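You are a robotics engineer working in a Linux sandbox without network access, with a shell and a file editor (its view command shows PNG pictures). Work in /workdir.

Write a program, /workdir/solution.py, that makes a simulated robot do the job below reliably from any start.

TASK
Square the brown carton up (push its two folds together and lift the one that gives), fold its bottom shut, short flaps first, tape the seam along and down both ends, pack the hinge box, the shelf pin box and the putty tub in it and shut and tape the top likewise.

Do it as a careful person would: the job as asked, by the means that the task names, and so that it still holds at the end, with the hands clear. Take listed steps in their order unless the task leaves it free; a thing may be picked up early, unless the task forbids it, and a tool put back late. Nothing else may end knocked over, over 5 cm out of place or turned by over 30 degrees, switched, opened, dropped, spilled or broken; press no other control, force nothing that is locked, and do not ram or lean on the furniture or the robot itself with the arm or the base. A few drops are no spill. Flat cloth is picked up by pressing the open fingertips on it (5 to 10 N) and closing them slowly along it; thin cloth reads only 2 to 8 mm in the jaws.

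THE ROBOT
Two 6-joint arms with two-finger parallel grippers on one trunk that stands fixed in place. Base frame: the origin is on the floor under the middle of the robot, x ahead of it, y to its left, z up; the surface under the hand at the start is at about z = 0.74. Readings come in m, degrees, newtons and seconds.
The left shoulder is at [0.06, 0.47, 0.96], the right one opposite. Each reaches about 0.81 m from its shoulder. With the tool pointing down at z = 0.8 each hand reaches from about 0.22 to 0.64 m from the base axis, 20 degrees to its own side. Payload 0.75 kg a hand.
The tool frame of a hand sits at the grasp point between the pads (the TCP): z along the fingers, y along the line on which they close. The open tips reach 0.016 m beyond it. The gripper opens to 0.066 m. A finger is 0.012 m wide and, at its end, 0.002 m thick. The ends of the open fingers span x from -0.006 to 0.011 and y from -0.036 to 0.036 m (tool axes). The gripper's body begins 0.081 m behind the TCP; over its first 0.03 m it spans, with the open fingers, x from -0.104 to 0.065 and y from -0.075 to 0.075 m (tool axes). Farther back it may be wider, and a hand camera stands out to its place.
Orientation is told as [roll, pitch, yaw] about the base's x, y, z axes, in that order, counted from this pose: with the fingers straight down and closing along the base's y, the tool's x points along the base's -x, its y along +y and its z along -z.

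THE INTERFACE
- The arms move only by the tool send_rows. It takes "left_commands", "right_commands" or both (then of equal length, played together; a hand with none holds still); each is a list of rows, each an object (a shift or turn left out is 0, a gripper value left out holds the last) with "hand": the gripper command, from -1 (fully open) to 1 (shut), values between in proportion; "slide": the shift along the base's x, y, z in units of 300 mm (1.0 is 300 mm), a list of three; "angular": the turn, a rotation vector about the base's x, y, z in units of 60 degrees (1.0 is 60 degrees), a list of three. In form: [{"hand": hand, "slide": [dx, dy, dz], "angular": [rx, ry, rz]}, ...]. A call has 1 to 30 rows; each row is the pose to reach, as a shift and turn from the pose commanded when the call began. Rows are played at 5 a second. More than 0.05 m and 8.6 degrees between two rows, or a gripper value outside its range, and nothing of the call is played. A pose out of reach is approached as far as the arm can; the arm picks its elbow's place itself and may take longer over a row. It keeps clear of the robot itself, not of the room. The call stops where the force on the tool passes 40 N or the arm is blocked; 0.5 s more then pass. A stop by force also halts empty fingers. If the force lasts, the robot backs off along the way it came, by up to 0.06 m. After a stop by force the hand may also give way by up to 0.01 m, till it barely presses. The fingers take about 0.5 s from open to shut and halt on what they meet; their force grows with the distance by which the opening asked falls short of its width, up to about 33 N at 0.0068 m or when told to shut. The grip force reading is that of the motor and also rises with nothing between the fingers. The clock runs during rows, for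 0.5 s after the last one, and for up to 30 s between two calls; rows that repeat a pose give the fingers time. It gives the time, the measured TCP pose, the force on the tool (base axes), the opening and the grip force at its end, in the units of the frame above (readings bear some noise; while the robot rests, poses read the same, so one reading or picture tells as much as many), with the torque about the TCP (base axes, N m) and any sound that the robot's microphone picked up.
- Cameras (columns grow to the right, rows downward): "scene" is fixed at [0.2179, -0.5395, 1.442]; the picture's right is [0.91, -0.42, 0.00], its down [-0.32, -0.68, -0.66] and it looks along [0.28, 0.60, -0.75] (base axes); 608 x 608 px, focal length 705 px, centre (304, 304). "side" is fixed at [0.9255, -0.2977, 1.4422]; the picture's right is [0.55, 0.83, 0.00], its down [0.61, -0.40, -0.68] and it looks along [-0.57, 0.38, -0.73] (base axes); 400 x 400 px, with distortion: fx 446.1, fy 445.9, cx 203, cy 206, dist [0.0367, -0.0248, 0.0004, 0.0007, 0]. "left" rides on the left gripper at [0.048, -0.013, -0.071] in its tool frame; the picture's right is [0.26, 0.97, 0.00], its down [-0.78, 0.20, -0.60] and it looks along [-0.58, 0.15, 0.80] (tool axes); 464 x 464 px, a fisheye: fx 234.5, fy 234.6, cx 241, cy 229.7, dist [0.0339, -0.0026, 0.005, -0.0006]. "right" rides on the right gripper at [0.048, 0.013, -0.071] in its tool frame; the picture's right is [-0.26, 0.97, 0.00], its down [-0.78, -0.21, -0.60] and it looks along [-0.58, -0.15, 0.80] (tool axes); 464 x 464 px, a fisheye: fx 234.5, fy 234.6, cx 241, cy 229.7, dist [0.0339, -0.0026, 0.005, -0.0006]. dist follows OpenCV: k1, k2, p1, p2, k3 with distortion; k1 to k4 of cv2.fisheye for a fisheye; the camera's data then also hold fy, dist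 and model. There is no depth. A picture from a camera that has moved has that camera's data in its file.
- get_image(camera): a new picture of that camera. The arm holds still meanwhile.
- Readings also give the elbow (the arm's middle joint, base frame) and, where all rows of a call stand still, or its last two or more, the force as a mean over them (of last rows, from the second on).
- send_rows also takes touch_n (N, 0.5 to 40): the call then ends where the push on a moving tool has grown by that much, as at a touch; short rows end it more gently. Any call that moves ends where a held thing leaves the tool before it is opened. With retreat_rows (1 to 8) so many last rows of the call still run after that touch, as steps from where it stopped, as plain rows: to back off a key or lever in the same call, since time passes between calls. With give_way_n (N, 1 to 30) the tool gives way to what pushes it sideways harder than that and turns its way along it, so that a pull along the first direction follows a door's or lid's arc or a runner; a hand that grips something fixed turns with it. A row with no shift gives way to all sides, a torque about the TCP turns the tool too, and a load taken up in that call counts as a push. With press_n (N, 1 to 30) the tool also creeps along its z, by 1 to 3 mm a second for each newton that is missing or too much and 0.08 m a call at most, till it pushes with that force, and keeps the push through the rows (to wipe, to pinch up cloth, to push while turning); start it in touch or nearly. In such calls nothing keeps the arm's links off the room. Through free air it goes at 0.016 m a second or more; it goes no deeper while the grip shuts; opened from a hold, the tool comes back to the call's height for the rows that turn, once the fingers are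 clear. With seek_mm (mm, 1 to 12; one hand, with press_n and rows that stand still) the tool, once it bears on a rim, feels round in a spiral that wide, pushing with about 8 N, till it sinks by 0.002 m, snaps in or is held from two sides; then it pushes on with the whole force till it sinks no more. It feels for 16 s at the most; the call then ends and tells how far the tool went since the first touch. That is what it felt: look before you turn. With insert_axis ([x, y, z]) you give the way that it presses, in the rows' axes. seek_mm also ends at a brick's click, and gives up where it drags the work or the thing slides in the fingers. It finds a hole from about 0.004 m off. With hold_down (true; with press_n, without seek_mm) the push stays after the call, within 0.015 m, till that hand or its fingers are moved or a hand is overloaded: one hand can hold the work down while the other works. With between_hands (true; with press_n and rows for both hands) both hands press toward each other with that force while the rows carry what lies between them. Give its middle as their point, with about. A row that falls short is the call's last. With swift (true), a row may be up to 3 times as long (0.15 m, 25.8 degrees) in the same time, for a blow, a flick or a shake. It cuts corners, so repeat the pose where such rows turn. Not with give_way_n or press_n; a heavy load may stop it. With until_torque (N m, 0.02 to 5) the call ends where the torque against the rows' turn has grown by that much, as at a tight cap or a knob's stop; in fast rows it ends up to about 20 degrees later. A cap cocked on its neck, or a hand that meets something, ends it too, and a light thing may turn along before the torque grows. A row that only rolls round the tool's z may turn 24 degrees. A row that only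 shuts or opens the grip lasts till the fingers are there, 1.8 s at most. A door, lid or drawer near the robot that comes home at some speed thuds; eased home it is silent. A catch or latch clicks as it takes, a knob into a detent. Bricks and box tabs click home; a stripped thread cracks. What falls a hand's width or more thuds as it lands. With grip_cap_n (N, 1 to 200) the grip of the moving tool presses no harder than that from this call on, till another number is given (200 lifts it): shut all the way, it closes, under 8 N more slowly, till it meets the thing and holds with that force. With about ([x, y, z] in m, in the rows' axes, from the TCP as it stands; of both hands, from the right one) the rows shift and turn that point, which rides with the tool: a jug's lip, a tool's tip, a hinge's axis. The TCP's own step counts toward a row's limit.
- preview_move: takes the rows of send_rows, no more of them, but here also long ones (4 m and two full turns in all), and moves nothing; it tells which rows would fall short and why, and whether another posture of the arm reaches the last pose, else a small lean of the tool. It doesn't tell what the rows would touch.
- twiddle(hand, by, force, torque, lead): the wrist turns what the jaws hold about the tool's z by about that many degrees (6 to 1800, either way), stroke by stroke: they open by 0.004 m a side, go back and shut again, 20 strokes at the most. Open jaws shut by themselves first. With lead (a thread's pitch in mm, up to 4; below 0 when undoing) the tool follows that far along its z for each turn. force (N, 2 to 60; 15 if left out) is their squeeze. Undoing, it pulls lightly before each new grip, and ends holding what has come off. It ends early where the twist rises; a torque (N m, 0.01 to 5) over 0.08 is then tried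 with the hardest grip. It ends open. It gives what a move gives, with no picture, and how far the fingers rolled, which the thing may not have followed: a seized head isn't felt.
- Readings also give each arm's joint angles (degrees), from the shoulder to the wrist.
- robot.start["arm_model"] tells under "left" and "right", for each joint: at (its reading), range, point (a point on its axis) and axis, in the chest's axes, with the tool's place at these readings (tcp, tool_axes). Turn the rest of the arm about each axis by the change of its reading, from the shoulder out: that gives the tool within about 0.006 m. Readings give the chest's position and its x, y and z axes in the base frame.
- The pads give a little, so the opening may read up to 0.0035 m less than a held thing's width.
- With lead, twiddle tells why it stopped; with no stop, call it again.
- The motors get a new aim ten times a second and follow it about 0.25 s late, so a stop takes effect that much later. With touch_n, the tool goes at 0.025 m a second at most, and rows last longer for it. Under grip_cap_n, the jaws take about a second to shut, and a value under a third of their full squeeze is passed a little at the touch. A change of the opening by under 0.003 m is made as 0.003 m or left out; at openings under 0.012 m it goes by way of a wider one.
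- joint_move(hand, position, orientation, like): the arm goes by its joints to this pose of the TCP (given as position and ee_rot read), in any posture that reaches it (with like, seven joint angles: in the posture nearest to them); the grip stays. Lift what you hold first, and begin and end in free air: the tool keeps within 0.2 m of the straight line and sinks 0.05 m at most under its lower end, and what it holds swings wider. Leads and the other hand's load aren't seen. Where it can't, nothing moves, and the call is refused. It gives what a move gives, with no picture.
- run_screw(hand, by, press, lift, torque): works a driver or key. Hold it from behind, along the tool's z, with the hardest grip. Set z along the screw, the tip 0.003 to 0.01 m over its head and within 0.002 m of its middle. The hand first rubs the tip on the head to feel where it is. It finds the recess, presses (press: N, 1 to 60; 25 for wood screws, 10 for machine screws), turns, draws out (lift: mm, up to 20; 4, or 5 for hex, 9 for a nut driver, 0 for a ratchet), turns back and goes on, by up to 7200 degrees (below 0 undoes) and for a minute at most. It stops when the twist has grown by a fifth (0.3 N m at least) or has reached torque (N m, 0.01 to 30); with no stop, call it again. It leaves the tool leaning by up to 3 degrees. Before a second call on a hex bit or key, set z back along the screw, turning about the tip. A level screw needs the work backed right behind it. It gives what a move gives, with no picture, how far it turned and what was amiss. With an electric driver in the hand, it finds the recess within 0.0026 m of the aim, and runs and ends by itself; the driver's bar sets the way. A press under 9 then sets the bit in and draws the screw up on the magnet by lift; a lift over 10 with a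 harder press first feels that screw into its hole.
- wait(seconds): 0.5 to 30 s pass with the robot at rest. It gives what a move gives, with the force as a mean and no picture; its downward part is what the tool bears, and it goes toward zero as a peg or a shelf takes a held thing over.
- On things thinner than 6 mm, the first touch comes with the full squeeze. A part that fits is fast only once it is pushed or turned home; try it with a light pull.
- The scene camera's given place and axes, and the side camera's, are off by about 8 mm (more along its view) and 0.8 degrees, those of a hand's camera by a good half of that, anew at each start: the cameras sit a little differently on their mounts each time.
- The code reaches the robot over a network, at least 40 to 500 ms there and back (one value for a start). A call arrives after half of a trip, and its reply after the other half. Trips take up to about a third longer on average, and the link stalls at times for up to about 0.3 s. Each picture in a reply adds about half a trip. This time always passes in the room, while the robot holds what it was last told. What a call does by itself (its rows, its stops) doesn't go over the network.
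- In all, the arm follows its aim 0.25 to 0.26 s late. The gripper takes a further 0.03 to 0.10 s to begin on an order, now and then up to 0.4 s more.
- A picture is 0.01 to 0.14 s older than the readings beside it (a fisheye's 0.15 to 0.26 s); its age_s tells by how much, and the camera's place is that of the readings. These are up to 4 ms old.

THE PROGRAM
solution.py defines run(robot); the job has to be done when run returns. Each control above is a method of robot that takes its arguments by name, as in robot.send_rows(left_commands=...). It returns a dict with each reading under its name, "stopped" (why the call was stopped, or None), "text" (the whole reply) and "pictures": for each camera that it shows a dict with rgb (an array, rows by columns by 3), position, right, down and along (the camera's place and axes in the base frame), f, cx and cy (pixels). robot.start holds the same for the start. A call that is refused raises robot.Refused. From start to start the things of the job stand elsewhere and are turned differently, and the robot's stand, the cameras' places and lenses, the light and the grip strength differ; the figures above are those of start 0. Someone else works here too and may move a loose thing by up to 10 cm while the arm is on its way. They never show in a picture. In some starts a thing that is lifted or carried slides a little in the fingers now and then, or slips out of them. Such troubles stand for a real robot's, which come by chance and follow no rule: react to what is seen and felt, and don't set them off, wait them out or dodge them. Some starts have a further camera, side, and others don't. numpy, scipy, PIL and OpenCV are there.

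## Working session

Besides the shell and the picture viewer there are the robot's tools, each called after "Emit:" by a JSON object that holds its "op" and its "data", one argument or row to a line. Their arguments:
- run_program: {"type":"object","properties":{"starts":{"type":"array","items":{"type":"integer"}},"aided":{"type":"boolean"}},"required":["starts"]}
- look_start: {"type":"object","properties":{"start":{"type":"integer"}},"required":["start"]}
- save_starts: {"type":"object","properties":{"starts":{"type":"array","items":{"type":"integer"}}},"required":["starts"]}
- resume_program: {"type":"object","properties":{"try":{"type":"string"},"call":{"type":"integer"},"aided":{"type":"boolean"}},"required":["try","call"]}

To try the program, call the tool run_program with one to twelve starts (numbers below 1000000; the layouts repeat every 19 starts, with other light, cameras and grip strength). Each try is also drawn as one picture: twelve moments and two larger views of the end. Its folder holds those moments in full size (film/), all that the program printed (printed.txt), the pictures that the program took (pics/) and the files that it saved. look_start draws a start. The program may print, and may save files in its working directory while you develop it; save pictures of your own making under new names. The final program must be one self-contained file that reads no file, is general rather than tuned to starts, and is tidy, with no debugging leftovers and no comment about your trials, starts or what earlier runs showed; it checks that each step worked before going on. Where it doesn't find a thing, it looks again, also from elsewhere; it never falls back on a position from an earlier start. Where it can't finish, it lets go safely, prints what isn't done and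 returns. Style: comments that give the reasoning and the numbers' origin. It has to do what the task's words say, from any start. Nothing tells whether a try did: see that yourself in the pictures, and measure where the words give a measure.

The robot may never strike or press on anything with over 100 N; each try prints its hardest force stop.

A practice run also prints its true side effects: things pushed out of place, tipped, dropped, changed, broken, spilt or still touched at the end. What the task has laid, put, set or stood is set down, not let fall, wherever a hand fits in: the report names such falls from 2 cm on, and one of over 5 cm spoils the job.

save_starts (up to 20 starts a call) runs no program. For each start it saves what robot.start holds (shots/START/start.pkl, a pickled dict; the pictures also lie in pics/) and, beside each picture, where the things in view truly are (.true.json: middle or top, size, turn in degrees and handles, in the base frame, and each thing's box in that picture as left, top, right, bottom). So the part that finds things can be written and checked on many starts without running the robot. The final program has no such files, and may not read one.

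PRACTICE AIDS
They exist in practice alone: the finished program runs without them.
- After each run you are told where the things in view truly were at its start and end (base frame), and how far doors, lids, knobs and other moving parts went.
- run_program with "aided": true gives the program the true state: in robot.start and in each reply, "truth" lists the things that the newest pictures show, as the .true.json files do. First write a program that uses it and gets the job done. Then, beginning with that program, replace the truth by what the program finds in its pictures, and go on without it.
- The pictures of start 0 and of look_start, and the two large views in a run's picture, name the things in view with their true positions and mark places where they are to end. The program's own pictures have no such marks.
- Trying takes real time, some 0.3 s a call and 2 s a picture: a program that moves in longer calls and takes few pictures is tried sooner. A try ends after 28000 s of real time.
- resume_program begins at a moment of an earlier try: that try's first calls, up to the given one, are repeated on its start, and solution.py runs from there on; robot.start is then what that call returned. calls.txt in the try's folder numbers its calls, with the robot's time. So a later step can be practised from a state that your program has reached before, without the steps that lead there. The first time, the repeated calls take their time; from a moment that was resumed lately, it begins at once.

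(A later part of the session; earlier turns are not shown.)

```bash
cd /workdir; wc src/*.py; cat src/c_motion.py
```

```text
  114   560  3736 src/a_geom.py
  178  1232  8919 src/b_vision.py
  210  1130  9458 src/c_motion.py
  249  1651 11973 src/c_seen.py
  283  2020 14846 src/d_task.py
   75   495  3736 src/e_shut.py
  203  1182  9039 src/f_tape.py
   93   468  4002 src/g_pack.py
 1405  8738 65709 total
# ---------------------------------------------------------------- moving
# Degrees by which each joint's command has to differ from its goal: the sag under the arm's
# own weight, and the lead that it takes to overcome the joint's friction.
SAG = vec(0, -0.9, -0.4, 0, 0, 0)
FRICTION = vec(0.13, 0.6, 0.45, 0.22, 0.24, 0.18)
GIVE = vec(0.72, 0.17, 0.22, 0.9, 0.45, 0.9)     # degrees that each joint yields per N m
OPEN, SHUT = -1.0, 1.0

# Fingertip position and tool axes as they truly are, and the force that the tips are to exert there.
Pose = namedtuple("Pose", "p R push", defaults=[np.zeros(3)])


def opening(width):
    """The gripper command for this gap between the fingers."""
    return max(OPEN, (0.03 - width) / 0.04)


class Hindered(Exception):
    """A move was cut short, or a step saw that it could not go on. It may be tried afresh."""


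class Unfinished(Exception):
    """A step could not be done."""


class Arm:
    """Turns true poses into commands, and readings into true poses."""

    def __init__(self, hand):
        self.hand = hand
        self.error, self.cast = np.zeros(12), None      # see View
        self.trim = np.zeros(6)           # what settling has added; it fades as the arm moves on
        self.lead = np.zeros(6)           # -1 to 1: the way that each joint last moved
        self.point, self.frame = TIP * Z, np.eye(3)      # what poses refer to, in the tool frame

    def read(self, reply):
        R = Rotation.from_euler("xyz", reply[self.hand + "_ee_rot"], degrees=True).as_matrix() @ DOWN
        self.reading = vec(*reply[self.hand + "_position"]), R
        self.joints = inverse(self.hand, *self.reading, np.delete(reply[self.hand + "_joint angles"], 2))
        self.force = vec(*reply[self.hand + "_wrist_force"])
        self.twist = vec(*reply[self.hand + "_moment"]) @ R[:, 2]
        self.width = reply[self.hand + "_width"]

    @property
    def tips(self):
        p, R = forward(self.hand, self.joints + self.error[:6])
        return Pose(p + TIP * R[:, 2], R)

    @property
    def pose(self):
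        p, R = forward(self.hand, self.joints + self.error[:6])
        return Pose(p + R @ self.point, R @ self.frame)

    def steer(self, thing=None):
        """From now on poses are those of a held thing that is at this pose now, or of the bare tips."""
        p, R = forward(self.hand, self.joints + self.error[:6])
        self.point, self.frame = (R.T @ (thing.p - p), R.T @ thing.R) if thing else (TIP * Z, np.eye(3))
        p, R = forward(self.hand, self.goal + self.error[:6])
        self.aim = Pose(p + R @ self.point, R @ self.frame, self.aim.push)

    def hold_here(self):
        """After a stop the robot counts its rows from the measured pose."""
        self.sent, self.aim, self.goal = self.reading, self.pose, self.joints

    def joints_for(self, pose):
        R = pose.R @ self.frame.T
        return inverse(self.hand, pose.p - R @ self.point, R, self.goal) - self.error[:6]

    def command_for(self, pose):
        goal = self.joints_for(pose)
        self.lead = np.clip(self.lead + (goal - self.goal) / 0.15, -1, 1)
        self.trim = self.trim * math.exp(-np.abs(goal - self.goal).max() / 25)
        self.aim, self.goal = pose, goal
        command = goal + SAG + self.trim + self.lead * FRICTION
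        if pose.push.any():
            wrench = np.r_[pose.push, np.cross(pose.R @ self.frame.T @ self.point, pose.push)]
            command = command + GIVE * np.degrees(wrench @ jacobian(self.hand, goal))
        return forward(self.hand, np.clip(command, JOINT_MIN + 0.5, JOINT_MAX - 0.5))

    def rows_for(self, poses, grip):
        p0, R0 = self.sent
        rows = []
        for pose in poses:
            p, R = self.sent = self.command_for(pose)
            rows.append({"slide": ((p - p0) / 0.3).tolist(), "angular": (turn_of(R @ R0.T) / 60).tolist()})
            if grip is not None:
                rows[-1]["hand"] = float(grip)
        return rows

    def correct(self):
        miss = self.goal - self.joints
        self.lead = np.where(np.abs(miss) > 0.15, np.sign(miss), self.lead)
        self.trim = np.clip(self.trim + 0.6 * miss, -1.5, 1.5)


def between(a, b, count):
    share = np.arange(1, count + 1) / count
    turns = Slerp([0, 1], Rotation.from_matrix([a.R, b.R]))(share).as_matrix()
    return [Pose(a.p + s * (b.p - a.p), R, a.push + s * (b.push - a.push)) for s, R in zip(share, turns)]


class Body:
    def __init__(self, robot):
        self.robot = robot
        self.arms = {hand: Arm(hand) for hand in HANDS}
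        self.left, self.right = self.arms.values()
        self.heard = ""                   # sounds since this was last emptied
        self.unsure = set(HANDS)          # hands of which the last commanded pose isn't known
        self.read(robot.start)
        for arm in self.arms.values():
            arm.hold_here()

    def read(self, reply):
        for arm in self.arms.values():
            arm.read(reply)
        self.heard += str(reply.get("heard") or "")
        return reply

    def call(self, control, **arguments):
        """Raises Hindered unless the robot did all of it."""
        try:
            reply = self.read(control(**arguments))
            stop, short = reply["stopped"], [key for key in reply if "out of reach" in key]
        except self.robot.Refused as refusal:
            stop, short = None, [str(refusal)]
        if stop or short:
            self.unsure.update(HANDS if short else ())
            for arm in self.arms.values():
                arm.hold_here()
            raise Hindered(stop or short[0])

    def jump(self, hand, pose, wrist=None):
        """Go by the joints. Unlike rows this names an absolute pose, so the command is known afterwards."""
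        arm = self.arms[hand]
        if wrist:
            arm.goal = np.r_[arm.goal[:3], wrist]
        p, R = arm.sent = arm.command_for(pose)
        rpy = Rotation.from_matrix(R @ DOWN).as_euler("xyz", degrees=True)
        self.call(self.robot.joint_move, hand=hand, position=p.tolist(), orientation=rpy.tolist(),
                  like=np.insert(arm.goal, 2, 0).tolist())
        self.unsure.discard(hand)

    def swing_wrist(self, hand, pose, wrist):
        """Into the posture nearest to these wrist angles. The robot doesn't always find a way at once."""
        for higher in 0.01, 0.02, 0.04:
            with suppress(Hindered):
                return self.jump(hand, pose._replace(p=pose.p + higher * Z), wrist)
        return self.jump(hand, pose, wrist)

    def move(self, speed=0.15, grip=None, left=None, right=None, **options):
        """Take one hand, or both in step, through a pose or a list of poses."""
        ways = {hand: way if isinstance(way, list) else [way] for hand, way in zip(HANDS, (left, right)) if way}
        for hand in sorted(self.unsure & set(ways)):
            self.jump(hand, self.arms[hand].pose)
        poses = {hand: [] for hand in ways}
        for leg in zip(*(zip([self.arms[hand].aim] + way, way) for hand, way in ways.items())):
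            # Five rows a second; 5 degrees or 5 N a row leave room for the lead under the limit of 8.6 degrees.
            count = max(max(np.linalg.norm(b.p - a.p) * 5 / speed,
                            (np.linalg.norm(turn_of(b.R @ a.R.T)) + np.linalg.norm(b.push - a.push)) / 5)
                        for a, b in leg)
            for hand, (a, b) in zip(ways, leg):
                poses[hand] += between(a, b, max(1, math.ceil(count - 1e-6)))
        for first in range(0, max(map(len, poses.values())), 30):
            rows = {hand + "_commands": self.arms[hand].rows_for(poses[hand][first:first + 30], grip) for hand in ways}
            self.call(self.robot.send_rows, **rows, **options)

    def settle(self, *hands, within=0.0015):
        """In free air: take out what the soft joints still miss their aim by."""
        for _ in range(4):
            off = [arm for arm in map(self.arms.get, hands) if np.linalg.norm(arm.pose.p - arm.aim.p) > within]
            if not off:
                return
            for arm in off:
                arm.correct()
            self.move(**{arm.hand: arm.aim for arm in off})

    def grip(self, hand, value, **options):
        self.move(grip=value, **{hand: self.arms[hand].aim}, **options)

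    def pause(self, seconds):
        self.read(self.robot.wait(seconds=seconds))

    def look(self, *hands):
        """Pictures lag by up to 0.26 s, so the arms first come to rest."""
        self.pause(0.5)
        views = []
        for arm in map(self.arms.get, hands):
            data = self.robot.get_image(camera=arm.hand)["pictures"][arm.hand]
            views.append(View(arm.hand, data, arm.joints, arm.error, arm.cast))
            arm.cast = views[-1].cast
        return views

    def withdraw(self, *hands):
        """Back along the fingers, then up to over the standing carton's flaps."""
        for hand in hands:
            p, R, _ = self.arms[hand].pose
            back = p - 0.03 * R[:, 2]
            with suppress(Hindered):
                self.move(0.06, **{hand: [Pose(back, R), Pose(vec(*back[:2], max(back[2], 1.02)), R)]})

    @contextmanager
    def attempt(self, *hands):
        """If the work within is hindered, these hands get clear; the caller then looks how things stand."""
        try:
            yield
        except Hindered as reason:
            print("Backing off:", reason)
            self.withdraw(*hands)
```

```bash
cd /workdir; cat src/f_tape.py
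```

```text
# ---------------------------------------------------------------- taking the gun up and laying it down
GUN_STANDS = vec(0.40, -0.34)
HOLD = vec(0.043, 0, -0.022)
# The forearm's roll, the wrist's bend and the hand's roll. Only bent backward like this
# has the wrist the range to go from the lying gun through the whole taping stroke.
WRIST_BACK, WRIST_AHEAD = (-170, -60, 10), (0, 80, 30)


def on_handle(arm, gun):
    """Deep on the handle, next to the heavy roll. The hand leans sideways by as much as keeps
    the forearm's roll 7 degrees off its stop."""
    for lean in range(4, 18):
        R = gun.R @ turn(lean * X) @ turn(8 * Y) @ turn(180 * Z) @ DOWN
        p = gun.p + gun.R @ (HOLD - ROLLER)
        if -168 < inverse("right", p - TIP * R[:, 2], R, vec(0, 0, 0, *WRIST_BACK))[3] - arm.error[3] < 0:
            break
    return p, R


def standing_up(gun):
    """The gun from lying to standing on its roller. The table bears it, or it would pivot in the jaws."""
    yaw = atan2(gun.R[1, 0], gun.R[0, 0])
    return [Pose(vec(*(gun.p[:2] + k * (GUN_STANDS - gun.p[:2])), TABLE + 0.029 * cos(90 * k) + 0.018 * sin(90 * k)),
                 turn((yaw - (120 + yaw) * k**2) * Z) @ turn(90 * k * Y), min(1.5, 15 * k) * Z)
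            for k in np.linspace(0, 1, 11)]


GUN_HANGS = Pose(vec(0.44, -0.3, 0.86), turn(-120 * Z) @ turn(90 * Y), 3 * Z)      # it weighs 3 N


def holds_gun(body):
    return 0.018 < body.right.width < 0.028      # the handle reads 22 mm


def take_gun(body, gun):
    """Grip the handle; gives where the gun lay."""
    p, R = on_handle(body.right, gun)
    body.swing_wrist("right", Pose(p + 0.16 * Z, turn(10 * X) @ R), WRIST_BACK)
    body.move(grip=opening(0.044), right=Pose(p + 0.07 * Z, R))
    close, contrast = fit_lying_gun(body.look("right"))
    if contrast < SURE or np.linalg.norm(close.p - gun.p) > 0.03:
        raise Hindered("the tape gun is no longer where it was seen")
    p, R = on_handle(body.right, close)
    for up in 0.045, 0:
        body.move(0.035, right=Pose(p + up * Z, R))
        body.settle("right")
    body.grip("right", SHUT)
    if not holds_gun(body):
        raise Hindered("the jaws missed the tape gun")
    body.right.steer(close)
    return close


def sight_gun(body):
    """The gun gives in the jaws; steer by where it is seen now."""
    gun, contrast = fit_held_gun(*body.look("right"), body.right.tips)
    if not holds_gun(body):
        raise Hindered("the tape gun has slipped out")
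    if contrast > 0.25:      # the fingers hide half of the outline
        body.right.steer(gun)


def lay_gun_down(body, place):
    """Lift it over the carton, stand it on the table and let it sink onto its side."""
    for _ in range(3):
        with body.attempt():
            if holds_gun(body):
                p, R, _ = body.right.pose
                way = standing_up(place)[::-1]
                if np.linalg.norm(p[:2] - GUN_HANGS.p[:2]) > 0.05:
                    body.move(0.04, right=Pose(vec(*p[:2], p[2] + 0.02), R, 3 * Z))
                body.move(0.08, right=GUN_HANGS)
                sight_gun(body)
                body.move(0.06, right=[way[0]._replace(p=way[0].p + 0.03 * Z)] + way)
            break


def leave_gun(body):
    body.right.steer()
    body.grip("right", opening(0.044))
    p, R, _ = body.right.aim
    body.move(0.08, right=[Pose(p + 0.07 * Z, R), Pose(vec(*p[:2], max(p[2], 0.92)), turn(10 * X) @ R)])
    body.swing_wrist("right", Pose(vec(0.38, -0.25, 1.04), leaning("right", 20, 0)), WRIST_AHEAD)


# ---------------------------------------------------------------- taping
WALL = END + 0.0125      # the roller's axle when it bears on a short wall


def on_seam(carton, y, z, lean=0, ahead=0, down=0, twist=0):
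    """The roller's axle, z above the shut flaps, with the handle leaning ahead by so much. The jaws hold only
    0.2 N m against a sideways swing; headed 4 degrees to the left, the wall's push cancels that of the tape's pull."""
    R = turn(-lean * X) @ turn(184 * Z) @ turn(90 * Y)
    wrung = R @ turn(-twist * Z)
    return carton.pose(vec(0.002, y, z + BOARD / 2) + (wrung - R) @ (ROLLER - HOLD), wrung, vec(0, ahead, 3 - down))


def roll(body, carton, *stations, speed=0.03):
    body.move(speed, right=[on_seam(carton, *station) for station in stations])


def astride(carton, y, z, push=0):
    """The open left hand with a fingertip on each long flap."""
    return carton.pose(vec(0, y, z + 0.007), leaning("left", 30, -90), -push * Z)


def beside_seam(carton, z, push=0):
    """The left hand holds the carton down at its far edge, out of the gun's way."""
    return carton.pose(vec(0.06, 0.01, z + 0.009), turn(-55 * Z) @ leaning("left", 75, 0), -push * Z)


def wring(body, carton, y, z, lean):
    """Press the roller on a short wall by rolling the hand; gives the rest of that station. Tape takes from
    4 N on; 1.05 N m make 6 N. The handle pries the jaws apart, so a weak grip has to roll farther."""
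    sense = -np.sign(y)
    roll(body, carton, (y, z, lean), (y, z, lean, 5 * sense))
    for twist in range(12, 33, 4):
        roll(body, carton, (y, z, lean, 5 * sense, 0, sense * twist), speed=0.05)
        if abs(body.right.twist) > 1.05:
            break
    return lean, 5 * sense, 0, sense * twist


def tape_up_first_end(body, carton):
    roll(body, carton, (-0.145, -0.056, 2), speed=0.08)
    body.settle("right", within=0.003)
    roll(body, carton, (-WALL, 0.008, *wring(body, carton, -WALL, -0.056, 2)), speed=0.02)
    roll(body, carton, (-WALL, 0.003, 2, 3), (-0.13, 0.003, 2), (-0.13, 0.035), (-0.1, 0.035), speed=0.06)
    sight_gun(body)
    roll(body, carton, (-0.1, 0.02))
    body.settle("right", within=0.003)
    roll(body, carton, (-0.1, 0.012), (-0.104, 0.012, 0, 0, 8))
    roll(body, carton, (-0.07, 0.012, 0, 0, 8))


def tape_down_last_end(body, carton):
    """Leaning by 55 degrees the roller bears on the wall; raising the handle brings the blade down and cuts."""
    roll(body, carton, (0.11, 0.012, 20), (0.11, 0.025, 20), (0.135, 0.025, 55), (0.138, -0.01, 55), speed=0.05)
    body.settle("right", within=0.003)
    pressing = wring(body, carton, WALL, -0.01, 55)
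    for z in -.03, -.056:
        roll(body, carton, (WALL, z, *pressing), speed=0.02)
    roll(body, carton, (WALL, -0.056, 36, *pressing[1:]))
    roll(body, carton, (WALL, -0.056, 45, -3), (0.137, -0.056, 45), speed=0.05)


def tape(body, carton):
    body.move(0.08, right=[GUN_HANGS, on_seam(carton, -0.19, 0.03)])
    sight_gun(body)
    body.move(grip=OPEN, left=astride(carton, 0, 0.07))
    body.settle("left")
    if Sight(body.look("left"), card).contrast(carton.faces(), 15) < 0.25:
        raise Hindered("the carton is no longer where it was seen")
    body.move(0.04, left=[astride(carton, 0, 0.04), astride(carton, 0, 0.002, 14)])
    tape_up_first_end(body, carton)
    # The first few centimetres of tape already hold both flaps.
    body.move(left=[astride(carton, 0, 0.012), astride(carton, 0.03, 0.052)])
    body.move(grip=SHUT, left=beside_seam(carton, 0.04))
    body.move(0.04, left=beside_seam(carton, 0, 15))
    roll(body, carton, (0.0, 0.012, 10, 0, 8))
    roll(body, carton, (0.108, 0.012, 14, 0, 8))
    tape_down_last_end(body, carton)


def lift_off(body, carton):
    """The gun rises clear of the carton and comes back over it, slowly: the arm is near full stretch."""
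    for _ in range(3):
        with body.attempt():
            p, R, _ = body.right.aim
            if holds_gun(body) and (p - carton.rim) @ carton.R[:, 1] > -0.17:
                body.move(0.025, right=Pose(vec(*p[:2], carton.rim[2] + 0.075), R, 3 * Z))
                roll(body, carton, (-0.17, 0.075), speed=0.05)
            break
    p, R, _ = body.left.aim
    body.move(0.08, left=[Pose(p, R), Pose(vec(*p[:2], max(p[2], carton.rim[2] + 0.09)), R)])


def inspect_tape(body, carton):
    """Where the tape is missing from the seam and the first 6 cm of both ends."""
    body.move(left=carton.pose(vec(0.03, 0.2, 0.12), turn(-20 * Z) @ leaning("left", 50, 0)),
              right=carton.pose(vec(-0.04, -0.25, 0.11), turn(-15 * Z) @ leaning("right", 50, 0)))
    return bare_spots(body.look(*HANDS), carton)


def seal(body, carton, bench):
    """Tape the seam until it is seen covered."""
    for _ in range(4):
        carton, gun = shift(body, carton, bench, bench.for_taping, (0.022, 0.018, 4)), find_gun(body)
        with body.attempt():
            gun = take_gun(body, gun)
            if np.linalg.norm(gun.p - bench.gun.p) > 0.04:      # else it is only as it was laid back
                bench.gun = gun
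            body.move(0.08, right=standing_up(gun))
            tape(body, carton)
        lift_off(body, carton)
        lay_gun_down(body, bench.gun)
        leave_gun(body)
        carton = find_carton(body, carton._replace(short=90, long=90), carton)
        if carton.long > 65 and not inspect_tape(body, carton):
            return carton._replace(short=90, long=90)
    raise Unfinished("the tape does not cover the whole seam")
```

```bash
cd /workdir; cat src/d_task.py src/e_shut.py
```

```text
# ---------------------------------------------------------------- looking
def leaning(hand, lean, spin, pitch=0):
    """Fingers down, spun about the upright, then leant to point toward the other arm and pitched to
    point back at the robot. At a spin of 90 the camera is on the inner side, at -90 on the outer."""
    s = SIDE[hand]
    return turn(pitch * Y) @ turn(-s * lean * X) @ turn(s * spin * Z) @ DOWN


# Fingertip x, y (own side), z, then lean, spin and pitch: postures as unlike as those of the job,
# all with the marked-out work place in the part of the picture that the fingers leave free.
SURVEY = [(0.36, 0.15, 0.97, 10, 0, 0), (0.36, 0.13, 0.95, 30, 60, 0), (0.38, 0.16, 0.95, 15, -80, 0),
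          (0.42, 0.20, 0.91, 55, -40, 15), (0.33, 0.20, 0.91, 60, 10, -25)]
SURE = 0.45      # the contrast of a fit that is believed: a right one has 0.6 or more, a wrong one about 0.3


def survey(body):
    """Find the flat carton and, from its known size, both arms' errors."""
    for higher in 0, 0.02, 0.06, 0.1:
        views = []
        for x, y, z, *turns in SURVEY:
            poses = {hand: Pose(vec(x, SIDE[hand] * y, z + higher), leaning(hand, *turns)) for hand in HANDS}
            # The hand that starts nearer the middle gets out of the other's way first.
            for hand in sorted(body.unsure, key=lambda hand: SIDE[hand] * body.arms[hand].pose.p[1]):
                body.jump(hand, poses[hand])
            with body.attempt():
                body.move(**poses)
            views += body.look(*HANDS)
        rough = rough_flat(views)
        if rough is None:
            continue
        errors, (x, y, yaw) = calibrate(views, rough)
        carton = Carton(x + SHORT / 2 * sin(yaw), y - SHORT / 2 * cos(yaw), yaw, True, 0, 0, 0, 2)
        # It fits every picture only if it lay still meanwhile.
        if min(Sight(pair, card).contrast(carton.faces(), 6) for pair in zip(views[::2], views[1::2])) > SURE:
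            for hand, arm in body.arms.items():
                arm.error = errors[hand]
                arm.steer()
            return carton
    raise Unfinished("the flat carton is not to be seen")


def overlook(body, y, farther=0):
    body.move(grip=OPEN, **{hand: Pose(vec(0.39, y + SIDE[hand] * (0.19 + farther), 1.07), leaning(hand, 38, 0, 6))
                            for hand in HANDS})
    return body.look(*HANDS)


def find_carton(body, *guesses):
    """Look from both ends, and if that leaves doubt, again from wider apart."""
    for farther in 0, 0.05, 0.1:
        carton, contrast = fit_carton(overlook(body, np.clip(guesses[0].y, -0.12, 0.12), farther), guesses)
        if contrast > SURE:
            return carton
        guesses = (*guesses, carton)
    raise Unfinished("the carton is not to be made out")


def find_gun(body):
    for place in (0.42, -0.32, 1.04), (0.42, -0.2, 1.08), (0.38, -0.42, 1.08):
        body.move(grip=OPEN, right=Pose(vec(*place), leaning("right", 3, 0, 5)))
        gun, contrast = fit_lying_gun(body.look("right"))
        if contrast > SURE:
            return gun
    raise Unfinished("the tape gun is not to be seen")


def find_good(body, good):
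    for x, y, spin in (0.40, 0.36, -90), (0.40, 0.32, 0), (0.42, 0.22, -60):
        body.move(grip=OPEN, left=Pose(vec(x, y, 1.03), leaning("left", 0, spin)))
        top, contrast = fit_good(body.look("left"), good)
        if contrast > SURE:
            return top
    raise Unfinished(f"the {good.name} is not to be seen")


WORK_X = 0.376      # midway between the robot's base plate and the placard


class Bench:
    """The free stretch of table between the tape gun and the goods."""

    def __init__(self, body):
        self.gun = find_gun(body)
        tops = {good: find_good(body, good) for good in GOODS}
        self.left_edge = min(top.p[1] + (good_faces(good) @ top.R[1]).min() for good, top in tops.items())

    @property
    def right_edge(self):
        return (self.gun.p + self.gun.R @ (ROLL - ROLLER))[1] + ROLL_RADIUS

    @property
    def middle(self):
        """The carton's x, y, yaw for work with both hands; a level hand needs 0.25 m from there."""
        y = min(self.right_edge + 0.27, (self.right_edge + self.left_edge) / 2)
        return vec(WORK_X, np.clip(y, -0.04, 0.09), 0)

    @property
    def for_packing(self):
        """Farther right the left arm would be at full stretch over the flaps."""
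        return np.maximum(self.middle, (0, 0.02, 0))

    @property
    def for_taping(self):
        """Turned by 40 degrees, the whole seam is within the right arm's reach."""
        return vec(WORK_X, np.clip(self.right_edge + 0.172, -0.018, 0.01), 40)


# ---------------------------------------------------------------- squaring up
class Folds:
    """Poses of the shut fingertips on the two folds of the carton while it lies on a long wall."""

    def __init__(self, carton):
        self.R = turn(carton.yaw * Z)
        self.origin = vec(carton.x, carton.y, TABLE + BOARD) - LONG / 2 * self.R[:, 1]
        self.raised = dict.fromkeys(HANDS, 0.0)      # how much too high each fingertip's height reads

    def corner(self, hand, y, z, lean, squeeze=0, down=0):
        """The tips' leading corner, 9 mm off the tool's axis, at y, z from the right fold's crease.
        A corner lets the fold turn; a finger's flat side would hold it shut."""
        R = self.R @ leaning(hand, lean, 90)
        return Pose(self.origin + self.R @ vec(0, y, z + self.raised[hand]) - 0.009 * R[:, 0], R,
                    self.R @ vec(0, -SIDE[hand] * squeeze, -down))

    def lifter(self, angle, squeeze=0, down=0, y=0, z=0):
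        """The left fold is the one that gives: it rises on an arc as wide as a short wall."""
        return self.corner("left", LONG + SHORT * cos(angle) + y, SHORT * sin(angle) + z, 17, squeeze, down)

    def anvil(self, angle, squeeze=0, down=0, y=0, z=0):
        """Its heel is on the table. It leans back as the wall rises, since the camera stands out 34 degrees."""
        lean = np.interp(angle, (55, 88), (17, 38))
        return self.corner("right", y - 0.003 * sin(angle), z + 0.011 * sin(lean) - BOARD, lean, squeeze, down)


def reach_folds(body, carton):
    """Bring a fingertip to each fold. The gun may lie 3 cm from the right one, so that hand comes in steeply."""
    folds, angle, lean = Folds(carton), carton.wall, np.interp(carton.wall, (20, 80), (-10, 35))
    body.move(grip=SHUT, left=[folds.lifter(0, y=0.05, z=z) for z in (0.2, 0.07)],
              right=[folds.corner("right", -0.01, z, lean) for z in (0.2, 0.07)])
    if Sight(body.look(*HANDS), card).contrast(carton.faces(), 9) < SURE:
        raise Hindered("the carton is no longer where it was seen")
    body.move(0.06, left=folds.lifter(0, y=0.05, z=0.01), right=folds.corner("right", -0.011, 0.01, lean))
    body.settle(*HANDS)
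    # The folds are 7 mm high; a light touch on the table tells each tip's height better than sight.
    body.move(0.02, left=folds.lifter(0, 0, 2, 0.05, -0.002), right=folds.corner("right", -0.011, -0.0055, lean, 0, 2))
    folds.raised = {hand: arm.pose.p[2] - arm.aim.p[2] - 0.002 for hand, arm in body.arms.items()}
    body.move(left=folds.lifter(angle, y=0.05), right=folds.corner("right", -0.011, -0.001, lean))
    # A shove away from the gun gives the right hand room to lean.
    folds.origin = folds.origin + 0.032 * folds.R[:, 1]
    body.move(0.04, left=folds.lifter(angle, y=0.014), right=folds.anvil(angle, y=0.005, z=0.002))
    body.move(0.02, right=[folds.anvil(angle, y=-0.002, z=0.002), folds.anvil(angle, 0, 2, -0.002)])
    body.settle("left", within=0.001)
    body.move(0.02, left=folds.lifter(angle))
    return folds


def push_open(body, carton, place):
    def squeeze(angle):
        """Like a toggle, the flat carton takes 26 N at first and little once it has begun to open."""
        return np.interp(angle, (5, 8, 14, 25, 35, 45, 58), (26, 24, 18, 10, 7, 5, 4))

    folds, first = reach_folds(body, carton), carton.wall
    forces = np.linspace(2, squeeze(first), 7)
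    body.move(left=[folds.lifter(first, f) for f in forces], right=[folds.anvil(first, f, 1) for f in forces])
    arc = [(max(a, first), squeeze(max(a, first))) for a in (5, 8, 14, 25, 35, 45, 58)]
    body.move(0.03, left=[folds.lifter(*a) for a in arc], right=[folds.anvil(*a, z=a[0] / 2e4) for a in arc])
    # Between the tips it goes to where the right wall can swing out 0.1 m without meeting the gun.
    folds.origin, folds.R = vec(0.38, place[1] + 0.05 - LONG / 2, TABLE + BOARD), np.eye(3)
    body.move(0.06, left=folds.lifter(*arc[-1]), right=folds.anvil(*arc[-1], z=0.0035))
    body.move(0.04, left=[folds.lifter(a, 2, 2) for a in (73, 88)], right=[folds.anvil(a, 2, z=0.002) for a in (73, 88)])
    # Pinned to the table by the left hand, it is bent on by the 42 degrees that its creases spring back.
    body.move(left=folds.lifter(90, 2, 12))
    body.move(right=[folds.corner("right", -0.06, 0.09, 38), folds.corner("right", -0.2, 0.16, 45)])
    body.move(0.06, left=[folds.lifter(a, 1, 10 if a < 115 else 5) for a in np.linspace(90, 132, 8)])
    body.pause(SETTING)
    body.move(0.06, left=[folds.lifter(a, z=max(0, 100 - a) / 1000) for a in np.linspace(132, 65, 10)])


SETTING = 6      # seconds in which a held crease takes its set


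def square_up(body, carton, place):
    square = Carton(0.38, place[1] + 0.05, 0, True, 0, 0, 0)
    carton = find_carton(body, carton)
    for _ in range(5):
        with body.attempt(*HANDS):
            push_open(body, carton._replace(wall=carton.wall if carton.wall > 6 else 2), place)
        carton = find_carton(body, square, square._replace(wall=45), square._replace(wall=5), carton)
        if carton.wall > 80:
            return carton._replace(wall=90)
    raise Unfinished("the carton does not stay square")


# ---------------------------------------------------------------- shifting and turning over
def both(body, place, carton, stations, **options):
    """Both hands alike, each at its own end of the carton, so that their pushes cancel."""
    body.move(**{hand: [place(carton, hand, *station) for station in stations] for hand in HANDS}, **options)


def on_short_wall(carton, hand, off=0, up=0, push=0):
    """Both open fingertips side by side. A lying carton is pushed low down, or it would shear.
    To swivel a standing one far, the right wrist has the range only with its camera inward."""
    s, frame = SIDE[hand], turn(carton.yaw * Z)
    camera_out = carton.lying or hand == "left"
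    R = leaning(hand, 24, -90) if camera_out else leaning(hand, 45, 90)
    z = TABLE + 0.04 if carton.lying else carton.rim[2] - 0.02
    spot = vec(0, s * (END + off), z + up) - (-0.002 if camera_out else 0.009) * R[:, 0]
    return Pose(vec(carton.x, carton.y, 0) + frame @ spot, frame @ R, -s * push * frame @ Y)


def shove(body, carton, goal):
    """Turn the carton square, push it along y and turn it to the goal's yaw. One thing at a time:
    the fingers' sides are slick, so nothing would keep it from drifting across them."""
    way = [carton._replace(yaw=yaw) for yaw in np.linspace(carton.yaw, 0, 5)]
    way += [goal._replace(yaw=yaw) for yaw in np.linspace(0, goal.yaw, 5)]
    both(body, on_short_wall, carton, [(0.035, 0.06), (0.015,)], grip=OPEN)
    body.settle(*HANDS, within=0.003)
    both(body, on_short_wall, carton, [(0,), (0, 0, 5)], speed=0.04)
    body.move(0.08, **{hand: [on_short_wall(step, hand, 0, 0, 5) for step in way] for hand in HANDS})
    both(body, on_short_wall, goal, [(0,), (0.012,)], speed=0.05)
    both(body, on_short_wall, goal, [(0.03, 0.06)])


def clasp(spot, hand, yaw, off=0, squeeze=0, up=0, lean=80):
    """The shut fingertips end-on against a short wall: only their ends grip on card."""
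    s, frame = SIDE[hand], turn(yaw * Z)
    return Pose(spot + frame @ vec(0, s * (END + off), up), frame @ leaning(hand, lean, -75), -s * squeeze * frame @ Y)


def carry(body, way, squeeze):
    """Clasp the carton between both hands and take it along a way of (point between the tips, yaw)."""
    (start, yaw), (end, _) = way[0], way[-1]
    both(body, clasp, start, [(yaw, 0.04, 0, 0.14, 45), (yaw, 0.015, 0, 0.04, 70), (yaw, 0.01)], grip=SHUT)
    body.settle(*HANDS)
    both(body, clasp, start, [(yaw,), (yaw, 0, squeeze)], speed=0.04)
    body.move(0.1, **{hand: [clasp(spot, hand, yaw, 0, squeeze) for spot, yaw in way[1:-1]] for hand in HANDS})
    both(body, clasp, end, [(0, 0, squeeze), (0,), (0, 0.008, 0, 0.002)], speed=0.03)
    both(body, clasp, end, [(0, 0.015, 0, 0.04, 70), (0, 0.04, 0, 0.1, 55)])


def drag(body, carton, goal):
    steps = [carton.at(place) for place in np.linspace(carton[:3], goal[:3], 8)]
    carry(body, [(step.middle + 0.035 * step.R[:, 2], step.yaw) for step in steps], 6)


def shift(body, carton, bench, goal, within):
    """Move the carton over the table till it is seen that near to the goal's x, y and yaw."""
    for _ in range(5):
        off = np.abs(goal - carton[:3]) > within
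        if not off.any():
            break
        # Along x it has to be dragged, for which there is room only in the middle.
        if off[0] and abs(carton.y - bench.middle[1]) < 0.02 and abs(carton.yaw) < 10:
            means, hoped = drag, carton.at(bench.middle)
        else:
            means, hoped = shove, carton.at(bench.middle if off[0] else goal)._replace(x=carton.x)
        with body.attempt(*HANDS):
            means(body, carton, hoped)
        carton = carton.at(find_carton(body, hoped, carton)[:3])
    return carton


def tip_over(body, carton, bench):
    """A quarter turn that brings the far side up. Lifted 43 mm beyond its middle, the carton
    swivels on the fingertips and hangs that way by itself."""
    if carton.lying:
        after, rise = carton.at(bench.middle)._replace(lying=False), 0
    else:       # the folded flaps put its centre of mass 12 mm toward the open end
        after, rise = Carton(*(bench.middle - 0.04 * X), True, 0, 0, 90), -0.012
    for squeeze in 5, 7, 9, 9:
        carton = shift(body, carton, bench, bench.middle, (0.06, 0.015, 6))
        start = carton.middle + turn(carton.yaw * Z) @ vec(0.043, 0, rise)
        end = after.middle + vec(-rise, 0, 0.043)
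        # So high that the corner on which it rolls just leaves the table.
        top = vec(*end[:2], TABLE + math.hypot(start[2] - TABLE, end[2] - TABLE) + 0.015)
        up = [(start + (k, k, min(1, 0.15 + 1.8 * k)) * (top - start), (1 - k) * carton.yaw) for k in np.linspace(0, 1, 7)]
        with body.attempt(*HANDS):
            carry(body, [(start, carton.yaw), *up, (end + 0.012 * Z, 0), (end + 0.002 * Z, 0)], squeeze)
        carton = find_carton(body, after, carton)._replace(wall=90)
        if carton.lying == after.lying:
            return carton
    raise Unfinished("the carton does not turn over")


# ---------------------------------------------------------------- folding
def at_short_flap(carton, hand, lean, off=0, z=-0.01, push=0):
    """The lower fingertip braces the wall under the crease; the upper one sweeps the flap as the hand rises."""
    s, R = SIDE[hand], leaning(hand, lean, 0, -15)
    return carton.pose(vec(0.025, s * (END + off), z) - s * 0.034 * R[:, 1], R, push * R[:, 2])


def crease_short_flaps(body, carton):
    both(body, at_short_flap, carton, [(30, 0.08, 0.08), (60, 0.045)], grip=OPEN)
    body.settle(*HANDS)
    both(body, at_short_flap, carton, [(60, 0.03)] + [(lean, 0, -0.01, 4) for lean in (60, 45, 30, 15, 5)], speed=0.04)
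    body.pause(SETTING)
    both(body, at_short_flap, carton, [(10, 0.018, 0.03), (40, 0.06, 0.03)])


def gap_at_corner(angle, inset):
    """Across and up from the fingertip on the short flap to the one on the long flap."""
    radius = np.interp(angle, (0, 30), (0.04, 0.06))
    return inset + BOARD - radius * sin(angle), (radius * cos(angle) + 0.005) / sin(57)


def at_corner(carton, hand, angle, down=0, out=0, up=0, inset=0.037):
    """One fingertip pins the short flap; the hand rolls about it, so that the other sweeps a long flap."""
    s, gap = SIDE[hand], gap_at_corner(angle, inset)
    R = leaning(hand, 57, s * atan2(*gap))
    to_middle = -s * (min(0.066, math.hypot(*gap)) / 2 + 0.002) * R[:, 1] - 0.0035 * R[:, 0]
    return carton.pose(vec(s * (SHORT / 2 - inset), s * (0.085 + out), up - 0.005) + to_middle, R, -down * Z)


def catch_short_flaps(body, carton):
    both(body, at_corner, carton, [(-14, 0, 0.075, 0.05)], grip=OPEN)
    body.settle(*HANDS)
    both(body, at_corner, carton, [(-14, 0, 0, 0.03), (-14, 2), (-14, 10)], speed=0.05)
    both(body, at_corner, carton, [(angle, 10) for angle in (0, 10, 20, 30)])
    for angle in (40, 50):
        both(body, at_corner, carton, [(angle, 10)], grip=opening(math.hypot(*gap_at_corner(angle, 0.037))))
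    body.pause(SETTING)
    both(body, at_corner, carton, [(30, 8), (10, 8), (-14, 8), (-14, 0)], grip=OPEN)
    both(body, at_corner, carton, [(-14, 0, 0.003, 0.02, 0.047), (-14, 0, 0.05, 0.05, 0.05)], speed=0.04)


def on_long_flap(carton, hand, angle, push=0, up=0):
    s, R = SIDE[hand], leaning(hand, 45, 0, -12)
    along, out = vec(-s * sin(angle), 0, cos(angle)), vec(s * cos(angle), 0, sin(angle))
    crease = vec(s * (SHORT + BOARD) / 2, -s * 0.007, up)
    return carton.pose(crease + 0.053 * along + 0.005 * out - 0.0035 * R[:, 0], R, -push * out)


def crease_long_flaps(body, carton):
    both(body, on_long_flap, carton, [(5, 0, 0.05)], grip=SHUT)
    body.settle(*HANDS)
    both(body, on_long_flap, carton, [(5,)] + [(angle, min(5, angle / 8)) for angle in range(20, 91, 10)], speed=0.04)
    body.pause(SETTING)
    both(body, on_long_flap, carton, [(70,), (50,), (35, 0, 0.03)], speed=0.06)


def fold_shut(body, carton, bench):
    """Creased card springs back by two fifths, so the flaps are folded in three stages. The long ones end
    as a roof at about 50 degrees over the short ones, which one hand can then press flat."""
    for _ in range(7):
        carton = shift(body, carton, bench, bench.middle, (0.03, 0.035, 13))
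        if carton.long >= 15:
            stage, hoped = crease_long_flaps, carton._replace(short=85, long=50)
        elif carton.short >= 30:
            stage, hoped = catch_short_flaps, carton._replace(short=85, long=25)
        else:
            stage, hoped = crease_short_flaps, carton._replace(short=55)
        with body.attempt(*HANDS):
            stage(body, carton)
        carton = find_carton(body, hoped, carton)
        if carton.long >= 40:
            return carton
    raise Unfinished("the flaps do not stay folded")
```

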